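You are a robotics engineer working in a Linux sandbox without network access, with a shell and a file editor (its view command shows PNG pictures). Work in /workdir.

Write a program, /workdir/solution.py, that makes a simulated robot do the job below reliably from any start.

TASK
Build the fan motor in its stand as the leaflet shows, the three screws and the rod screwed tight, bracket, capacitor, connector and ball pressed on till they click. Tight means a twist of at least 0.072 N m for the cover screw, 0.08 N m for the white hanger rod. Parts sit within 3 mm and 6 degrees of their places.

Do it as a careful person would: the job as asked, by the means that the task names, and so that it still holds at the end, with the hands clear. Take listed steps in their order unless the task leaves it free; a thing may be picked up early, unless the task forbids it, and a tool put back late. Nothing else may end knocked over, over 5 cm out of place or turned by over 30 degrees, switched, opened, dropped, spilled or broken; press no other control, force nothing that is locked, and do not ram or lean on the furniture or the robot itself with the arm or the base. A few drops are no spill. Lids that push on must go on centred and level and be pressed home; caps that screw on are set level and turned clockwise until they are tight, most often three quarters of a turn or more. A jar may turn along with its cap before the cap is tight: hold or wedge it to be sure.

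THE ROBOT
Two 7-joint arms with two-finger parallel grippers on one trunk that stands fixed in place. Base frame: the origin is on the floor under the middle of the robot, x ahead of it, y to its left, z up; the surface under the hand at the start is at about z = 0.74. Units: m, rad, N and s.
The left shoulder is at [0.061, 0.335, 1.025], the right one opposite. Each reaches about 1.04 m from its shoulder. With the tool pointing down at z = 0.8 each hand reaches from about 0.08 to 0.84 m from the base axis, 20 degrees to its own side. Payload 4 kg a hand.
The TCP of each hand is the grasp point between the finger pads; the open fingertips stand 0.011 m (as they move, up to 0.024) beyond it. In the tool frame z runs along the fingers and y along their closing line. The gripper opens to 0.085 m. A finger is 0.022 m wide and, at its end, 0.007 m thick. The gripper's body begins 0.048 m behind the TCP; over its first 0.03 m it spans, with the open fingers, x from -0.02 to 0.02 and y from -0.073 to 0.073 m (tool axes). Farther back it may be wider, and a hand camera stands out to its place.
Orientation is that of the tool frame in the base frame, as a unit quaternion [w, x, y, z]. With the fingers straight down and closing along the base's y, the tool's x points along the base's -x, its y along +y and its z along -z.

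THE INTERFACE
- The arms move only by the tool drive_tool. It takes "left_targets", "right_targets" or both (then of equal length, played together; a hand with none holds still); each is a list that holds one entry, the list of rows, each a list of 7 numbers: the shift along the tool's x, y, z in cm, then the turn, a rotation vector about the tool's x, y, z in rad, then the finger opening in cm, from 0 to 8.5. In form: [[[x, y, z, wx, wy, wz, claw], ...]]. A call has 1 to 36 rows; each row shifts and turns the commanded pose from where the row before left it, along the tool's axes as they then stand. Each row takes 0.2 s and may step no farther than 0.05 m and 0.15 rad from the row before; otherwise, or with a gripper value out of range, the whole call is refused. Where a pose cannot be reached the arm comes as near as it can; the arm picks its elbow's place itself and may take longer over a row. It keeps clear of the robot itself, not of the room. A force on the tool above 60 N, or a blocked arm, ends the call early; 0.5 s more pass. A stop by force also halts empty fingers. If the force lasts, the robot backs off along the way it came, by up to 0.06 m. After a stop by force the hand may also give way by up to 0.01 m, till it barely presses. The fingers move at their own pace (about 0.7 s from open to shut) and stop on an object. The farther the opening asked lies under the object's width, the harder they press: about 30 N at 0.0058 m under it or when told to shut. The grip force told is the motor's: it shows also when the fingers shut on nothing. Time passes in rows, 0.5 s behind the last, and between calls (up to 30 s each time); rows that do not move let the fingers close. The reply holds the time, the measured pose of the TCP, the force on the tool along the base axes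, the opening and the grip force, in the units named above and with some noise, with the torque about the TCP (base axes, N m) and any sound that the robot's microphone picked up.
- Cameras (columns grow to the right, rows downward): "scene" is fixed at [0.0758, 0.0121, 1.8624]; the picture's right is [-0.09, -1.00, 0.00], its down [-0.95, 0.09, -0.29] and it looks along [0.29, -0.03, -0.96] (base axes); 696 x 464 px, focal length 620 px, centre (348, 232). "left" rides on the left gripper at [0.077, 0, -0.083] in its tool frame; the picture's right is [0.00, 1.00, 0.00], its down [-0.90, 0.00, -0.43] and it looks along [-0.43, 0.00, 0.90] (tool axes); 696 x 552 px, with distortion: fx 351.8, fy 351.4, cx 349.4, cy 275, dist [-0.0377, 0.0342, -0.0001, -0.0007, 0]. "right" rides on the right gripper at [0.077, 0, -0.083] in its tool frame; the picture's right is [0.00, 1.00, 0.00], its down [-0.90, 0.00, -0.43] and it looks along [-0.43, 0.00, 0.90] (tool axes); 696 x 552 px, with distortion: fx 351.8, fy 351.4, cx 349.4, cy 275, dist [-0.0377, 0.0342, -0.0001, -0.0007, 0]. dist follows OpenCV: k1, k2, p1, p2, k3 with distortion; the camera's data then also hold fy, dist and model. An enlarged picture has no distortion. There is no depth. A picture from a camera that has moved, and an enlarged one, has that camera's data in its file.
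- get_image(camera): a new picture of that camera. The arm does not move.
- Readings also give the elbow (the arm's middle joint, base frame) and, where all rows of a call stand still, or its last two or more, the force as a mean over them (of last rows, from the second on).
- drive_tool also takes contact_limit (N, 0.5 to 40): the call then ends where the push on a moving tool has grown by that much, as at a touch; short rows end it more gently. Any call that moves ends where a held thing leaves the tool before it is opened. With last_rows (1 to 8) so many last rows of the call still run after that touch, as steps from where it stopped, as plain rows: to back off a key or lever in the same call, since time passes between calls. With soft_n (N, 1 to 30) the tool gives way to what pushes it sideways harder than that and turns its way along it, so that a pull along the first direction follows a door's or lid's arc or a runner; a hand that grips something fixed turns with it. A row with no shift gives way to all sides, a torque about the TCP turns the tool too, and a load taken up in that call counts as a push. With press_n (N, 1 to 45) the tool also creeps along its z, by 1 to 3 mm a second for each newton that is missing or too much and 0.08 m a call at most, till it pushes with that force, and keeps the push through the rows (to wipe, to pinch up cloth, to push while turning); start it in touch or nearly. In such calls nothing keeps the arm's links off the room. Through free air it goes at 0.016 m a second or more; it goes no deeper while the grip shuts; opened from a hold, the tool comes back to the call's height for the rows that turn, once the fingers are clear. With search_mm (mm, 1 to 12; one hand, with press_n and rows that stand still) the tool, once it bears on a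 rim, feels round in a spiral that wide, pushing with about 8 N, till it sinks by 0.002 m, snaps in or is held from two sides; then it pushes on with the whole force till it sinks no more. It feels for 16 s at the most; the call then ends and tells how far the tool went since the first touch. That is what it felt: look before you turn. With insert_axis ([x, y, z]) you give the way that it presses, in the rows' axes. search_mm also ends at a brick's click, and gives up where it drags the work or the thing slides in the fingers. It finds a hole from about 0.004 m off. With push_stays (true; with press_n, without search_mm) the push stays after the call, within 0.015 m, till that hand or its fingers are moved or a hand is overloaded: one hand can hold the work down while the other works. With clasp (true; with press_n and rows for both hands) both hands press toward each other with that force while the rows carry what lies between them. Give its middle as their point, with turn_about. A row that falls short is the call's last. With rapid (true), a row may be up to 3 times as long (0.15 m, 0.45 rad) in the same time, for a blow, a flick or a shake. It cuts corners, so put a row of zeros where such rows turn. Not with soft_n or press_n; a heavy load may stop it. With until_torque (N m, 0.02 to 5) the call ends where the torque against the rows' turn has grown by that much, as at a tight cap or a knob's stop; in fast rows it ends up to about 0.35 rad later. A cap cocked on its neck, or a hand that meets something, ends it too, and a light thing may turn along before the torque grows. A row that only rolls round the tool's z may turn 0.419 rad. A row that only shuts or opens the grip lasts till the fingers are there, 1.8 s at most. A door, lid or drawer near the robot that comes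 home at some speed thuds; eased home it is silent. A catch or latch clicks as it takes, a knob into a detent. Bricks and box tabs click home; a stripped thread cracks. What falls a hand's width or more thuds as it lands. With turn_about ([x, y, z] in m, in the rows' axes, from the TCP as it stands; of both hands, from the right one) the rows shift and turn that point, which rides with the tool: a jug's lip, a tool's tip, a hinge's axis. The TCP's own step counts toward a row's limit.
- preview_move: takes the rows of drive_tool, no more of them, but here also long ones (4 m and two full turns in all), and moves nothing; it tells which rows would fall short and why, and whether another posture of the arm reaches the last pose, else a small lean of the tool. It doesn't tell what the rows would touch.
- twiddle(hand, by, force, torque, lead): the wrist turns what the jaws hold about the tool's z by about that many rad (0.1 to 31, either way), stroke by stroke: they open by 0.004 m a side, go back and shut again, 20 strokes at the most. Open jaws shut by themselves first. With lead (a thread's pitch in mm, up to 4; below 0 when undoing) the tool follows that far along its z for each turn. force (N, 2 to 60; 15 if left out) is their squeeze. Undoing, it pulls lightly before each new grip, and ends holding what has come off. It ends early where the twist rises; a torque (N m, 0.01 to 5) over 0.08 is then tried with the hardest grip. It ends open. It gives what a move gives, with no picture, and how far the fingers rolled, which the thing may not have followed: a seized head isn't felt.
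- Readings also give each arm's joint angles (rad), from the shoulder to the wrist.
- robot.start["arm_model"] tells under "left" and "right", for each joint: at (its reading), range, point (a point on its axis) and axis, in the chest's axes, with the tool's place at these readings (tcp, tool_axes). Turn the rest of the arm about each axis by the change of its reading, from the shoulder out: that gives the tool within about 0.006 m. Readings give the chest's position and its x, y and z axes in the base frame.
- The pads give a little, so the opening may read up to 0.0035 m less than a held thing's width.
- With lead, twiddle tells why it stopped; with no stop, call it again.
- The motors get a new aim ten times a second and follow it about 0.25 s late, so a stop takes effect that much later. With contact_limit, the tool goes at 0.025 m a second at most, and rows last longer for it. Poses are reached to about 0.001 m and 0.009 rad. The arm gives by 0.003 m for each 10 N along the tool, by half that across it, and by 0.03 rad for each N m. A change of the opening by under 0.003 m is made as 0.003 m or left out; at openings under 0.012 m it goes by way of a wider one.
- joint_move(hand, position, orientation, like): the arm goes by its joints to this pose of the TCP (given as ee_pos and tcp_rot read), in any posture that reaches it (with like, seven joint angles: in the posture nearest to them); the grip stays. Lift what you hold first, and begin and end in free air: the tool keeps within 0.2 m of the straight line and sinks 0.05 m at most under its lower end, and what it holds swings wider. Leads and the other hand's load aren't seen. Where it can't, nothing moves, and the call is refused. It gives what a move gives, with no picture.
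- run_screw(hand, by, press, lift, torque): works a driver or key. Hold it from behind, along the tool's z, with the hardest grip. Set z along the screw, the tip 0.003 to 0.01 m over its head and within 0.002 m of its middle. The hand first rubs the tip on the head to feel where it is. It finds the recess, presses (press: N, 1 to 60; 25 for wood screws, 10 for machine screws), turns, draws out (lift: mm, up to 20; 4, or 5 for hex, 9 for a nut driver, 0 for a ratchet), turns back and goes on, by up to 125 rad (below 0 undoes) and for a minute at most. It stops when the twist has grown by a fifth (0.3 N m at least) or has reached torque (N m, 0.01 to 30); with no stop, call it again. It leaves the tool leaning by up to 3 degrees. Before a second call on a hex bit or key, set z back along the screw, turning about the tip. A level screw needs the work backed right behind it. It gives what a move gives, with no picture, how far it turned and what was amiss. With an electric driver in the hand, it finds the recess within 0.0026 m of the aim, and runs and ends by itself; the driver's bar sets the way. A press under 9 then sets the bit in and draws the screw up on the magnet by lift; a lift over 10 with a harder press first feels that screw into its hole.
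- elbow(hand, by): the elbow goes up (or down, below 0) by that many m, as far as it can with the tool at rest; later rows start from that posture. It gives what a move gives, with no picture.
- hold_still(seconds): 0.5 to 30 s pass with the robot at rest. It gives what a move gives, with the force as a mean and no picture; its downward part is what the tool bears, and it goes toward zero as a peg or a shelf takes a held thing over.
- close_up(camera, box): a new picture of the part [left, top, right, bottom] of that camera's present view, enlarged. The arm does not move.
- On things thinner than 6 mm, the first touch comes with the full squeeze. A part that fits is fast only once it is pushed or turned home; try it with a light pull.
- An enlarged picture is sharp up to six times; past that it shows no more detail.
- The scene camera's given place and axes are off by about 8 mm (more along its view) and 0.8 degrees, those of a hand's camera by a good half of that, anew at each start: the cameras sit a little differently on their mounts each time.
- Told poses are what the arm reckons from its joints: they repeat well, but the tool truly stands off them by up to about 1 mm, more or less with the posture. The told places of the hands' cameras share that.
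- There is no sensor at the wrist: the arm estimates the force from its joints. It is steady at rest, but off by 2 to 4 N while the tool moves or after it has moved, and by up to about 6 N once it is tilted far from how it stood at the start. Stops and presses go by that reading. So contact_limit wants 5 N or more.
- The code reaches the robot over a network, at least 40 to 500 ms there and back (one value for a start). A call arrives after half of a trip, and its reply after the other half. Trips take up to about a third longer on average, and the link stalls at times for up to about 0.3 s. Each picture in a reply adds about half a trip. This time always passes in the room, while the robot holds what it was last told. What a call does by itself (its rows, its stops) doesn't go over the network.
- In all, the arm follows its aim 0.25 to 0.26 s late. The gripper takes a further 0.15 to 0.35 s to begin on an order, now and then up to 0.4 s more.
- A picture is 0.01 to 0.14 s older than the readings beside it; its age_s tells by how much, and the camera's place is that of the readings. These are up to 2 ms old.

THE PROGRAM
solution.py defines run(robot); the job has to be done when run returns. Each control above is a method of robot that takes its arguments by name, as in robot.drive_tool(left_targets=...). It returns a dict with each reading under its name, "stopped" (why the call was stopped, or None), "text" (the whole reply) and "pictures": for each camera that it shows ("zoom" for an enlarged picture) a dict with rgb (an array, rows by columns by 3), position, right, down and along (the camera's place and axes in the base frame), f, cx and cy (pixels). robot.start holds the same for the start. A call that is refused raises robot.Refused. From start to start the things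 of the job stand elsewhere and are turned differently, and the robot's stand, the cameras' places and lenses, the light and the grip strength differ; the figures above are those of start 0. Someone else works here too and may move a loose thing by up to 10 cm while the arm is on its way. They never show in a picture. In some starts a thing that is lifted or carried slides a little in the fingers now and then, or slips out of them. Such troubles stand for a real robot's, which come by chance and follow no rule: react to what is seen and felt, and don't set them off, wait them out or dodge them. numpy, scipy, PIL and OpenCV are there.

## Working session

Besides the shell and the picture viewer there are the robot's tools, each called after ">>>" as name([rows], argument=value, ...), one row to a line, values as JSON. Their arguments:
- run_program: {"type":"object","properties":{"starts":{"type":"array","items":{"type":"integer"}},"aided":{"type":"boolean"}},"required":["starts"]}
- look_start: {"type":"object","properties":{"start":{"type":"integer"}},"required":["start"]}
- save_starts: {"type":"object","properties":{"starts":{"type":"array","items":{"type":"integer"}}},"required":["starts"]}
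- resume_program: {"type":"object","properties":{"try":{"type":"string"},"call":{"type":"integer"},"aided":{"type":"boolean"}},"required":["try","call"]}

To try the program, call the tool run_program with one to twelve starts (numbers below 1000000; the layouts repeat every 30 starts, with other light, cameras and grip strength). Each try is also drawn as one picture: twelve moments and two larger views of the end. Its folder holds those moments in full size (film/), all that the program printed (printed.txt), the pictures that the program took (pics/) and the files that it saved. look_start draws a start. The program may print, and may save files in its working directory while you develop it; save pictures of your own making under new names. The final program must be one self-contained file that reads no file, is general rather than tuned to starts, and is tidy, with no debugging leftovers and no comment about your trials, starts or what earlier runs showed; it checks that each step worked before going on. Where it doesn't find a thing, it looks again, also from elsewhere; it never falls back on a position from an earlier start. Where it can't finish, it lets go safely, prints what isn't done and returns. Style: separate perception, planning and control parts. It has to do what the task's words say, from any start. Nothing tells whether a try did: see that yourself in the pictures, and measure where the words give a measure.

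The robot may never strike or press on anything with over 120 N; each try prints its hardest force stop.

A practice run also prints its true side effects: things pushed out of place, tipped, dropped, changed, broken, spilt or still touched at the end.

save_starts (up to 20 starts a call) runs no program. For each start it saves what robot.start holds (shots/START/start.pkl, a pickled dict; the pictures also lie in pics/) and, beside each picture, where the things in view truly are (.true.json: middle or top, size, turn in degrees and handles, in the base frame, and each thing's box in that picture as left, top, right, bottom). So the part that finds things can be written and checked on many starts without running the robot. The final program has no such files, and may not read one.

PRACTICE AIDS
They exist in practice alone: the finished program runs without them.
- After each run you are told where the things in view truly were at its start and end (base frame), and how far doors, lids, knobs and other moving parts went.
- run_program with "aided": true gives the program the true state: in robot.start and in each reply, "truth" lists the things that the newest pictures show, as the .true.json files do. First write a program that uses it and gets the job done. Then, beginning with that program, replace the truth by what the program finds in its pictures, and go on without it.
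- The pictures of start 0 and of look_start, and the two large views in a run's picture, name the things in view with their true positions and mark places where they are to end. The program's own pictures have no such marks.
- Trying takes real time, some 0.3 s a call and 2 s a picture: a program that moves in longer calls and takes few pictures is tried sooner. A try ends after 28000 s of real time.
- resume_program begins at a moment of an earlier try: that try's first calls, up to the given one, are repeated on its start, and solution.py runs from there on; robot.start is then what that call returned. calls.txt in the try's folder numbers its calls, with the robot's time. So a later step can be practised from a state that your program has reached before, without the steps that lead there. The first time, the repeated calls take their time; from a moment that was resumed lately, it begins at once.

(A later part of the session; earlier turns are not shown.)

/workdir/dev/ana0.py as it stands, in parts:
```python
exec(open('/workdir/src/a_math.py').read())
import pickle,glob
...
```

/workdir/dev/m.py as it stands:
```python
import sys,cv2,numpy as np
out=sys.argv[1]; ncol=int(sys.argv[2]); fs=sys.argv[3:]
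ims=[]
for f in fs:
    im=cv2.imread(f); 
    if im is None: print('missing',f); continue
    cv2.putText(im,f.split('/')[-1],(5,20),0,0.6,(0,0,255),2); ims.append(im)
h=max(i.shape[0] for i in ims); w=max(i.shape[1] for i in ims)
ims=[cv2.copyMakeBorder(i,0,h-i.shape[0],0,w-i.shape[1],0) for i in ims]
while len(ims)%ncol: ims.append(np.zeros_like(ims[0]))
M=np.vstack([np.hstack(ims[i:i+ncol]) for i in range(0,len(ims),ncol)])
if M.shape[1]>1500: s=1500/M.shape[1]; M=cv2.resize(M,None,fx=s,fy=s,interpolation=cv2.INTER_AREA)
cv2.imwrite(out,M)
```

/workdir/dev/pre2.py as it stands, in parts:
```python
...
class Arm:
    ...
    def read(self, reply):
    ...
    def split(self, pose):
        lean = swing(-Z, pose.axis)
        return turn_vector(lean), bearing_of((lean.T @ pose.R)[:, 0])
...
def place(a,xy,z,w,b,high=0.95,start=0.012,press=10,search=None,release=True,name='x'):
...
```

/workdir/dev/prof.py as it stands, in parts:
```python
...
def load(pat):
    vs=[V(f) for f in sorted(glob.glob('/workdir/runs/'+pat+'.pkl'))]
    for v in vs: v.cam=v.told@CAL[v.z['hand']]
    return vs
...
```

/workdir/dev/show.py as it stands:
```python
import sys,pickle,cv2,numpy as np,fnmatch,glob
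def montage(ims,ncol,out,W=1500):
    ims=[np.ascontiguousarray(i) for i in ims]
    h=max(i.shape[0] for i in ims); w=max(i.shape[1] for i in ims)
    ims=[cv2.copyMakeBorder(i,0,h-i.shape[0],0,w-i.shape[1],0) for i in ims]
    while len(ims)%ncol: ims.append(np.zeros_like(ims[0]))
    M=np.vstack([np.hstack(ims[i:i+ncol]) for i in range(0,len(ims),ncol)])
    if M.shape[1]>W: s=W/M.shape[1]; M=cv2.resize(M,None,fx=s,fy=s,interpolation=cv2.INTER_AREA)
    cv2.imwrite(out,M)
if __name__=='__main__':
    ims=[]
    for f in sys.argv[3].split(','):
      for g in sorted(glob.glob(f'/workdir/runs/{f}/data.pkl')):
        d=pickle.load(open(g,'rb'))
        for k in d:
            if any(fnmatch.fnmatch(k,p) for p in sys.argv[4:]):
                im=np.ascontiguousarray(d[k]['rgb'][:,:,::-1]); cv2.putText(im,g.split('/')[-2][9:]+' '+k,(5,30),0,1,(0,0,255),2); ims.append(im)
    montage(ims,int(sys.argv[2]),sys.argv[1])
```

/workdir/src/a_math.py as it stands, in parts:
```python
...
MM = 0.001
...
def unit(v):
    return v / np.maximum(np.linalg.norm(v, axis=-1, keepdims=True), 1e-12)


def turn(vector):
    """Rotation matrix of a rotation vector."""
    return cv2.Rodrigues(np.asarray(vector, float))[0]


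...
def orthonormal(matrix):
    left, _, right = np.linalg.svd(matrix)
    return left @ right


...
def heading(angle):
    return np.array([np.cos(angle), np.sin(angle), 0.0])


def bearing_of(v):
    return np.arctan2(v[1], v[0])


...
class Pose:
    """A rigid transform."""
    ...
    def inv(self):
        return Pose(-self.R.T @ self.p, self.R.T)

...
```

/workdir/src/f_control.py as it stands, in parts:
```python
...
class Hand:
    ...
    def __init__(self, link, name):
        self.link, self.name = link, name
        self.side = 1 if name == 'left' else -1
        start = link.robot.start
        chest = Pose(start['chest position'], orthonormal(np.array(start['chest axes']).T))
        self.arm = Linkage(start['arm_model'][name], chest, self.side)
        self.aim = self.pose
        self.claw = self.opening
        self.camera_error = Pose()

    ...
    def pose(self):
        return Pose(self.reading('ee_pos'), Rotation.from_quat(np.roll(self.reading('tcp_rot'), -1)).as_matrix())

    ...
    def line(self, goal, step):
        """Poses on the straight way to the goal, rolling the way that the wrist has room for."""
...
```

```bash
cd /workdir; python3 - <<'EOF'
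import pickle,numpy as np
d=pickle.load(open('runs/021_start23/data.pkl','rb'))
for k,v in d.items():
    if isinstance(v,dict) and v['hand']=='right':
        t=v['truth']; t=t['things'] if isinstance(t,dict) else t
        print(k,np.round(v['tool'][0],3),[(o['name'].split()[-1],o['centre'][:2]) for o in t][:4])
EOF
sed -n 60,90p runs/021_start23/calls.txt | tr '\n' ';'; python3 - <<'EOF'
import pickle,glob,collections
c=collections.Counter()
for g in glob.glob('/workdir/runs/02[01]_*/data.pkl'):
    d=pickle.load(open(g,'rb'))
    for o in d['things']: c[o['name']]+=1
print(c)
for o in d['things']:
    if o['name'] in('yellow screwdriver','motor parts board') or 'strip' in o['name'] or 'board' in o['name'] or 'leaf' in o['name'] or 'stand' in o['name'] or 'rest' in o['name']: print(o,d['org'])
EOF
```

```text
calright0 [ 0.445 -0.058  0.958] [('bearing', [0.338, 0.113]), ('ring', [0.403, 0.333]), ('stator', [0.634, 0.332]), ('spacer', [0.438, 0.424])]
calright1 [ 0.445 -0.028  0.889] [('bearing', [0.338, 0.113]), ('ring', [0.403, 0.333]), ('stator', [0.634, 0.332]), ('spacer', [0.438, 0.424])]
calright2 [ 0.474 -0.068  0.888] [('bearing', [0.338, 0.113]), ('ring', [0.403, 0.333]), ('stator', [0.634, 0.332]), ('spacer', [0.438, 0.424])]
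calright3 [ 0.41  -0.083  0.879] [('bearing', [0.338, 0.113]), ('ring', [0.403, 0.333]), ('stator', [0.634, 0.332]), ('spacer', [0.438, 0.424])]
tileright0 [ 0.354 -0.235  1.008] [('bearing', [0.338, 0.113]), ('ring', [0.403, 0.333]), ('stator', [0.634, 0.332]), ('spacer', [0.438, 0.424])]
tileright1 [ 0.353 -0.416  1.008] [('bearing', [0.338, 0.113]), ('ring', [0.403, 0.333]), ('stator', [0.634, 0.332]), ('spacer', [0.438, 0.424])]
tileright2 [ 0.533 -0.417  1.007] [('bearing', [0.338, 0.113]), ('ring', [0.403, 0.333]), ('stator', [0.634, 0.332]), ('spacer', [0.438, 0.424])]
tileright3 [ 0.533 -0.234  1.007] [('bearing', [0.338, 0.113]), ('ring', [0.403, 0.333]), ('stator', [0.634, 0.332]), ('spacer', [0.438, 0.424])]
collar6b [ 0.358 -0.369  0.873] [('bearing', [0.338, 0.113]), ('ring', [0.403, 0.333]), ('stator', [0.634, 0.332]), ('spacer', [0.438, 0.424])]
cover7a [ 0.488 -0.244  0.95 ] [('bearing', [0.338, 0.113]), ('ring', [0.403, 0.333]), ('stator', [0.634, 0.332]), ('spacer', [0.438, 0.424])]
cover7b [ 0.575 -0.226  0.951] [('bearing', [0.338, 0.113]), ('ring', [0.403, 0.333]), ('stator', [0.634, 0.332]), ('spacer', [0.438, 0.424])]
screw8a [ 0.319 -0.212  0.868] [('bearing', [0.338, 0.113]), ('ring', [0.403, 0.333]), ('stator', [0.634, 0.332]), ('spacer', [0.438, 0.424])]
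screw8b [ 0.4   -0.175  0.868] [('bearing', [0.338, 0.113]), ('ring', [0.403, 0.333]), ('stator', [0.634, 0.332]), ('spacer', [0.438, 0.424])]
screw9a [ 0.289 -0.204  0.867] [('bearing', [0.338, 0.113]), ('ring', [0.403, 0.333]), ('stator', [0.634, 0.332]), ('spacer', [0.438, 0.424])]
screw9b [ 0.367 -0.161  0.868] [('bearing', [0.338, 0.113]), ('ring', [0.403, 0.333]), ('stator', [0.634, 0.332]), ('spacer', [0.438, 0.424])]
bracket10a [ 0.39  -0.239  0.872] [('bearing', [0.338, 0.113]), ('ring', [0.403, 0.333]), ('stator', [0.634, 0.332]), ('spacer', [0.438, 0.424])]
bracket10b [ 0.477 -0.215  0.873] [('bearing', [0.338, 0.113]), ('ring', [0.403, 0.333]), ('stator', [0.634, 0.332]), ('spacer', [0.438, 0.424])]
capacitor11a [ 0.387 -0.304  0.877] [('bearing', [0.338, 0.113]), ('ring', [0.403, 0.333]), ('stator', [0.634, 0.332]), ('spacer', [0.438, 0.424])]
capacitor11b [ 0.477 -0.297  0.878] [('bearing', [0.338, 0.113]), ('ring', [0.403, 0.333]), ('stator', [0.634, 0.332]), ('spacer', [0.438, 0.424])]
connector12a [ 0.52  -0.377  0.874] [('bearing', [0.338, 0.113]), ('ring', [0.403, 0.333]), ('stator', [0.634, 0.332]), ('spacer', [0.438, 0.424])]
connector12b [ 0.609 -0.386  0.875] [('bearing', [0.338, 0.113]), ('ring', [0.403, 0.333]), ('stator', [0.634, 0.332]), ('spacer', [0.438, 0.424])]
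rod13a [ 0.501 -0.333  0.974] [('bearing', [0.338, 0.113]), ('ring', [0.403, 0.333]), ('stator', [0.634, 0.332]), ('spacer', [0.438, 0.424])]
rod13b [ 0.592 -0.334  0.974] [('bearing', [0.338, 0.113]), ('ring', [0.403, 0.333]), ('stator', [0.634, 0.332]), ('spacer', [0.438, 0.424])]
ball14a [ 0.44  -0.421  0.876] [('bearing', [0.338, 0.113]), ('ring', [0.403, 0.333]), ('stator', [0.634, 0.332]), ('spacer', [0.438, 0.424])]
ball14b [ 0.527 -0.443  0.876] [('bearing', [0.338, 0.113]), ('ring', [0.403, 0.333]), ('stator', [0.634, 0.332]), ('spacer', [0.438, 0.424])]
screw18b [ 0.35  -0.265  0.875] [('bearing', [0.338, 0.113]), ('ring', [0.403, 0.333]), ('stator', [0.634, 0.332]), ('spacer', [0.438, 0.424])]
60 110.2 s drive_tool;61 110.4 s close_up;62 113.1 s drive_tool;63 113.3 s close_up;64 115.9 s drive_tool;65 116.1 s close_up;66 120.3 s drive_tool;67 123.0 s drive_tool;68 123.2 s close_up;69 125.9 s drive_tool;70 126.1 s close_up;71 128.5 s drive_tool;72 128.7 s close_up;73 131.8 s drive_tool;74 132.1 s close_up;75 134.4 s drive_tool;76 134.6 s close_up;77 136.8 s drive_tool;78 137.0 s close_up;79 139.3 s drive_tool;80 141.3 s elbow;81 141.5 s close_up;82 143.8 s drive_tool;83 144.0 s close_up;84 146.2 s drive_tool;85 146.4 s close_up;86 148.9 s drive_tool;87 149.1 s close_up;88 151.3 s drive_tool;89 151.5 s close_up;90 153.8 s drive_tool;Counter({'cover screw': 50, 'ball bearing': 32, 'black collar': 17, 'white bell cover': 17, 'clip bracket': 17, 'black box capacitor': 17, 'blue connector': 17, 'white hanger rod': 17, 'black hanger ball': 17, 'rotor ring': 16, 'wound stator': 16, 'brass spacer': 16, 'upper motor cover': 16, 'yellow screwdriver': 5, 'hanger parts board': 5, 'lower motor cover': 4, 'motor parts board': 4, 'fan motor leaflet': 2})
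{'name': 'motor parts board', 'centre': [0.413, 0.348, 0.75], 'size': [0.34, 0.32, 0.02], 'yaw': -90.0, 'tilt': 0, 'foot_top_z': [0.74, 0.76]} [0.4  0.05 0.  ]
{'name': 'fan motor leaflet', 'centre': [0.712, 0.133, 0.873], 'size': [0.42, 0.193, 0.265], 'yaw': -91.0, 'tilt': 0, 'foot_top_z': [0.74, 1.005]} [0.4  0.05 0.  ]
{'name': 'yellow screwdriver', 'centre': [0.346, -0.202, 0.768], 'size': [0.204, 0.034, 0.031], 'yaw': 90.0, 'tilt': 2, 'foot_top_z': [0.75, 0.787], 'handles': [[0.346, -0.259, 0.77]]} [0.4  0.05 0.  ]
{'name': 'hanger parts board', 'centre': [0.413, -0.233, 0.752], 'size': [0.34, 0.32, 0.025], 'yaw': -90.0, 'tilt': 0, 'foot_top_z': [0.74, 0.765]} [0.4  0.05 0.  ]
```

View /workdir/runs/021_start23/film.png

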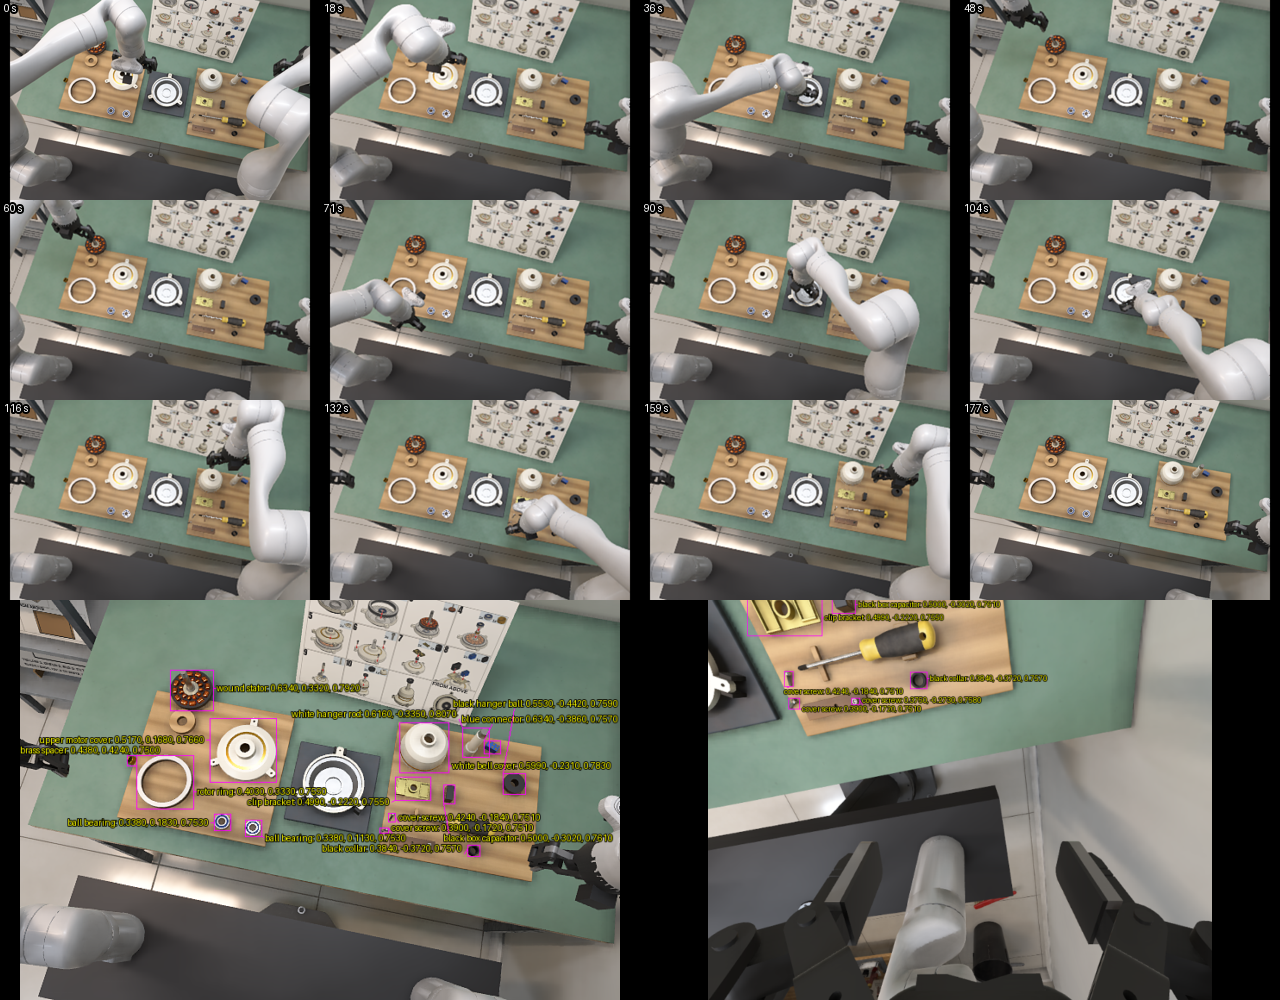

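```bash
cd /workdir; python3 - <<'EOF'
import pickle,numpy as np,glob
d=pickle.load(open('runs/021_start23/data.pkl','rb'))
for k,v in d.items():
    if isinstance(v,dict) and v['hand']=='right':
        t=v['truth']; t=t['things'] if isinstance(t,dict) else t
        print(k,[(o['name'].split()[-1],o['centre'][:2]) for o in t if o['name'] in('white bell cover','black collar','clip bracket')])
for g in glob.glob('/workdir/runs/02[01]_*/data.pkl'):
    d=pickle.load(open(g,'rb'))
    for o in d['things']:
        if 'leaf' in o['name'] or 'board' in o['name']: print(g[-18:-9],o['name'],np.round(np.array(o['centre'])-d['org'],3),o['size'],o['yaw'])
EOF
python3 dev/show.py /tmp/m1.png 4 021_start23 'tileright*' 'collar*' 'cover7*'; python3 dev/show.py /tmp/m2.png 4 '021_*' 'wide'
```

```text
calright0 [('collar', [0.346, -0.367]), ('cover', [0.563, -0.228]), ('bracket', [0.463, -0.218])]
calright1 [('collar', [0.346, -0.367]), ('cover', [0.563, -0.228]), ('bracket', [0.463, -0.218])]
calright2 [('collar', [0.346, -0.367]), ('cover', [0.563, -0.228]), ('bracket', [0.463, -0.218])]
calright3 [('collar', [0.346, -0.367]), ('cover', [0.563, -0.228]), ('bracket', [0.463, -0.218])]
tileright0 [('collar', [0.346, -0.367]), ('cover', [0.563, -0.228]), ('bracket', [0.463, -0.218])]
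tileright1 [('collar', [0.346, -0.367]), ('cover', [0.563, -0.228]), ('bracket', [0.463, -0.218])]
tileright2 [('collar', [0.346, -0.367]), ('cover', [0.563, -0.228]), ('bracket', [0.463, -0.218])]
tileright3 [('collar', [0.346, -0.367]), ('cover', [0.563, -0.228]), ('bracket', [0.463, -0.218])]
collar6b [('collar', [0.346, -0.367]), ('cover', [0.563, -0.228]), ('bracket', [0.463, -0.218])]
cover7a [('collar', [0.346, -0.367]), ('cover', [0.563, -0.228]), ('bracket', [0.463, -0.218])]
cover7b [('collar', [0.346, -0.367]), ('cover', [0.563, -0.228]), ('bracket', [0.463, -0.218])]
screw8a [('collar', [0.346, -0.367]), ('cover', [0.563, -0.228]), ('bracket', [0.463, -0.218])]
screw8b [('collar', [0.346, -0.367]), ('cover', [0.563, -0.228]), ('bracket', [0.463, -0.218])]
screw9a [('collar', [0.346, -0.367]), ('cover', [0.563, -0.228]), ('bracket', [0.463, -0.218])]
screw9b [('collar', [0.346, -0.367]), ('cover', [0.563, -0.228]), ('bracket', [0.463, -0.218])]
bracket10a [('collar', [0.346, -0.367]), ('cover', [0.563, -0.228]), ('bracket', [0.463, -0.218])]
bracket10b [('collar', [0.346, -0.367]), ('cover', [0.563, -0.228]), ('bracket', [0.463, -0.218])]
capacitor11a [('collar', [0.346, -0.367]), ('cover', [0.563, -0.228]), ('bracket', [0.463, -0.218])]
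capacitor11b [('collar', [0.346, -0.367]), ('cover', [0.563, -0.228]), ('bracket', [0.463, -0.218])]
connector12a [('collar', [0.346, -0.367]), ('cover', [0.563, -0.228]), ('bracket', [0.463, -0.218])]
connector12b [('collar', [0.384, -0.372]), ('cover', [0.599, -0.231]), ('bracket', [0.499, -0.222])]
rod13a [('collar', [0.384, -0.372]), ('cover', [0.599, -0.231]), ('bracket', [0.499, -0.222])]
rod13b [('collar', [0.384, -0.372]), ('cover', [0.599, -0.231]), ('bracket', [0.499, -0.222])]
ball14a [('collar', [0.384, -0.372]), ('cover', [0.599, -0.231]), ('bracket', [0.499, -0.222])]
ball14b [('collar', [0.384, -0.372]), ('cover', [0.599, -0.231]), ('bracket', [0.499, -0.222])]
screw18b [('collar', [0.384, -0.372]), ('cover', [0.599, -0.231]), ('bracket', [0.499, -0.222])]
1_start23 motor parts board [0.013 0.298 0.75 ] [0.34, 0.32, 0.02] -90.0
1_start23 hanger parts board [ 0.013 -0.283  0.752] [0.34, 0.32, 0.025] -90.0
1_start23 hanger parts board [ 0.051 -0.287  0.752] [0.34, 0.32, 0.025] -89.0
21_start6 motor parts board [0.013 0.298 0.75 ] [0.34, 0.32, 0.02] -90.0
21_start6 fan motor leaflet [0.319 0.088 0.873] [0.42, 0.193, 0.265] -92.0
21_start6 hanger parts board [ 0.013 -0.283  0.752] [0.34, 0.32, 0.025] -90.0
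21_start7 motor parts board [0.013 0.298 0.75 ] [0.34, 0.32, 0.02] -90.0
21_start7 hanger parts board [ 0.013 -0.283  0.752] [0.34, 0.32, 0.025] -90.0
21_start8 motor parts board [0.013 0.298 0.75 ] [0.34, 0.32, 0.02] -90.0
21_start8 fan motor leaflet [0.312 0.083 0.873] [0.42, 0.193, 0.265] -91.0
21_start8 hanger parts board [ 0.013 -0.283  0.752] [0.34, 0.32, 0.025] -90.0
```

View /tmp/m2.png

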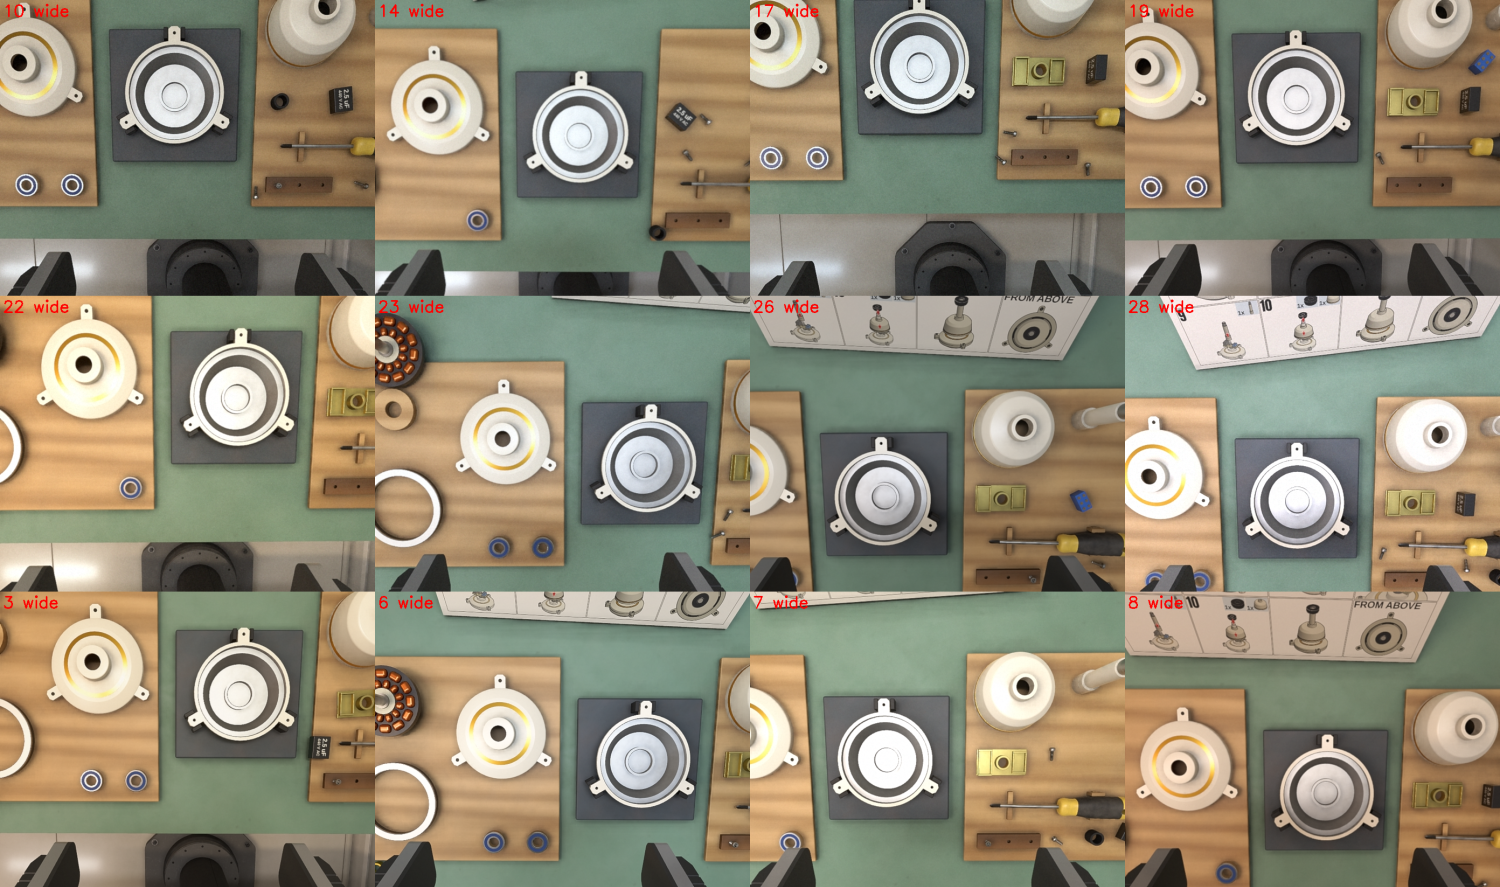

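```bash
cd /workdir; cat > src/b_solids.py <<'EOF'


# ======================================================================================
# Shapes: solids to keep clear of, edges and colours to look for (figures in mm)
# ======================================================================================

class Turned:
    """A solid of revolution about its z axis, given by its outline as (radius, height)."""

    CELL = 0.25 * MM

    def __init__(self, *outline, at=Pose()):
        outline = np.array(outline, float) * MM
        self.inverse = at.inv()
        self.low = np.array([0, outline[:, 1].min() - 2 * MM])
        cells = (outline - self.low) / self.CELL
        inside = np.zeros(cells.max(0).astype(int)[::-1] + 9, np.uint8)
        cv2.fillPoly(inside, [np.round(cells).astype(np.int32)], 1)
        self.table = (ndimage.distance_transform_edt(1 - inside) - ndimage.distance_transform_edt(inside)).T
        self.table = (self.table + inside.T) * self.CELL
        radius, (bottom, top) = outline[:, 0].max(), (outline[:, 1].min(), outline[:, 1].max())
        self.skin = at @ np.vstack([ring_points(r, z, 5 * MM) for r, z in along(outline, 5 * MM)])

    def distance(self, points):
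        local = self.inverse @ points
        cells = (np.stack([np.hypot(local[..., 0], local[..., 1]), local[..., 2]], -1) - self.low) / self.CELL
        near = np.clip(np.round(cells), 0, np.array(self.table.shape) - 1).astype(int)
        beyond = np.maximum(np.abs(cells - near) - 0.5, 0) * self.CELL
        here = self.table[near[..., 0], near[..., 1]]
        return np.where(here > 0, np.hypot(here, np.linalg.norm(beyond, axis=-1)), here)


class Block:
    """A box, given by its spans along x, y and z."""

    def __init__(self, *spans, at=Pose()):
        self.at, self.inverse, self.spans = at, at.inv(), np.sort(np.array(spans, float)) * MM
        self.middle, self.half = self.spans.mean(1), np.ptp(self.spans, axis=1) / 2

    @property
    def skin(self):
        return self.surface(5 * MM)

    def surface(self, spacing):
        counts = np.ceil(2 * self.half / spacing).astype(int) + 1
        grid = np.stack(np.meshgrid(*(np.linspace(-1, 1, n) for n in counts)), -1).reshape(-1, 3)
        return self.at @ (self.middle + self.half * grid[np.abs(grid).max(1) == 1])

    def distance(self, points):
        out = np.abs(self.inverse @ points - self.middle) - self.half
        return np.linalg.norm(np.maximum(out, 0), axis=-1) + np.minimum(out.max(-1), 0)


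def tube(bore, radius, bottom, top, at=Pose()):
    return Turned((bore, bottom), (radius, bottom), (radius, top), (bore, top), at=at)


def along(corners, spacing):
    """Points along a polyline."""
    return np.vstack([np.linspace(a, b, int(np.linalg.norm(b - a) / spacing) + 2)
                      for a, b in zip(corners[:-1], corners[1:])])


def ring_points(radius, height, spacing):
    count = int(max(8, 2 * np.pi * radius / spacing))
    angles = (np.arange(count) + 0.5) * 2 * np.pi / count
    return np.c_[radius * np.cos(angles), radius * np.sin(angles), np.full(count, height)]


def circle(radius, height, x=0, y=0):
    """An edge, as rows of point and direction."""
    points = ring_points(radius * MM, height * MM, np.sqrt(radius) * 0.4 * MM)
    return np.c_[points + np.array([x, y, 0]) * MM, unit(np.cross(Z, points))]


def segment(start, end):
    start, end = np.array(start) * MM, np.array(end) * MM
    length = np.linalg.norm(end - start)
    points = np.linspace(start, end, int(2.5 * np.sqrt(length / MM)) + 2)[1:-1]
    return np.c_[points, np.tile((end - start) / length, (len(points), 1))]


def frame(xs, ys, height):
    corners = [(xs[0], ys[0], height), (xs[1], ys[0], height), (xs[1], ys[1], height), (xs[0], ys[1], height)]
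    return np.vstack([segment(corners[k - 1], corners[k]) for k in range(4)])


def box_edges(half_x, half_y, bottom, top):
    posts = [segment((i * half_x, j * half_y, bottom), (i * half_x, j * half_y, top)) for i in (-1, 1) for j in (-1, 1)]
    return np.vstack([frame((-half_x, half_x), (-half_y, half_y), z) for z in (bottom, top)] + posts)


def thrice(edges):
    """Edges repeated at the three ears."""
    return np.vstack([(edges.reshape(-1, 3) @ turn(Z * angle).T).reshape(-1, 6) for angle in EAR_ANGLES])


def band(height, *radii):
    return np.vstack([ring_points(r * MM, height * MM, r * MM * 0.4) for r in radii])


def spots(xs, ys, zs):
    return np.array(list(itertools.product(xs, ys, zs)), float) * MM


class Shape:
    """What a thing is like. Paints are (colour, whether it shows, where); limbs are the round
    walls (radius, height, radius, height) whose outline depends on where they are seen from."""

    def __init__(self, name, solids, edges=(), limbs=(), paints=(), turns=0, lies=(Pose(),)):
        self.name, self.solids, self.limbs, self.paints = name, solids, limbs, paints
        self.edges = np.vstack([np.zeros((0, 6)), *edges])
        self.turns = turns      # how often it looks the same in a full turn; 0 for a round thing
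        self.lies = lies        # how it may rest on a level top at height 0
        self.skin = np.vstack([solid.skin for solid in solids])
        self.middle = np.array([0, 0, (self.skin[:, 2].min() + self.skin[:, 2].max()) / 2])
        self.size = np.linalg.norm(self.skin - self.middle, axis=1).max()

    def distance(self, points):
        return np.min([solid.distance(points) for solid in self.solids], axis=0)

    def hides(self, points, eye):
        """Which of the points this shape hides from the eye."""
        steps = 0.8 * MM * 1.3 ** np.arange(20)
        steps = steps[steps < 2 * self.size + np.linalg.norm(points - self.middle, axis=1).max()]
        return (self.distance(points[:, None] + unit(eye - points)[:, None] * steps[:, None]) < -0.2 * MM).any(1)

    def outline(self, eye):
        """The edges that can be seen from the eye."""
        edges = [self.edges]
        for r0, z0, r1, z1 in self.limbs:
            facing = (r0 * MM + (r1 - r0) / (z1 - z0) * (eye[2] - z0 * MM)) / max(np.hypot(*eye[:2]), MM)
            if abs(facing) < 0.8:
                for angle in bearing_of(eye) + np.arccos(facing) * np.array([-1, 1]):
                    edges.append(segment(heading(angle) * r0 + Z * z0, heading(angle) * r1 + Z * z1))
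        edges = np.vstack(edges)
        end_on = np.abs(np.sum(unit(eye - edges[:, :3]) * edges[:, 3:], axis=1)) > 0.96
        return edges[~end_on & ~self.hides(edges[:, :3], eye)]


class Thing:
    """A shape at a place."""

    def __init__(self, shape, pose, quality=1.0):
        self.shape, self.pose, self.quality = shape, pose, quality

    @property
    def middle(self):
        return self.pose @ self.shape.middle

    def distance(self, points):
        return self.shape.distance(self.pose.inv() @ points)
EOF
cat > dev/rect.py <<'EOF'
exec(open('/workdir/src/a_math.py').read())
import pickle,sys
from show import montage
def rect(z,c,half,h,res=4):
    cam=Pose(z['position'],orthonormal(np.array([z['right'],z['down'],z['along']]).T))
    g=np.arange(-half*res,half*res)/res*MM
    P=np.stack([c[0]-g[:,None]+0*g,c[1]-g[None]+0*g[:,None],np.full((len(g),len(g)),h)],-1)
    q=cam.inv()@P; uv=(q[...,:2]/q[...,2:]*z['f']+[z['cx']-.5,z['cy']-.5]).astype(np.float32)
    im=cv2.remap(z['rgb'][:,:,::-1].copy(),uv[...,0],uv[...,1],cv2.INTER_LINEAR)
    for k in range(-half//20*20,half+1,20):
        p=(k+half)*res; cv2.line(im,(p,0),(p,2*half*res),(255,0,0),1); cv2.line(im,(0,p),(2*half*res,p),(255,0,0),1)
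        cv2.putText(im,str(-k),(p,12),0,0.45,(0,255,255),1); cv2.putText(im,str(-k),(0,p),0,0.45,(0,255,255),1)
    return im
d=pickle.load(open('/workdir/runs/021_start3/data.pkl','rb'))
c=d['org']+[-0.054,-0.252,0]
montage([rect(d['tileright0'],c,120,0.767,3),rect(d['tileright1'],c,120,0.770,3)],2,'/tmp/m1.png')
EOF
cd dev; python3 rect.py; cd ../runs/008_start0;  python3 ../../dev/m.py /tmp/m2.png 3 driver_45.png driver_135.png driver_-135.png rod_low-90.png bell_low90.png ball_low170.png bracket_low150.png screwly_low90.png cap_low110.png
```

```text
(no output)
```

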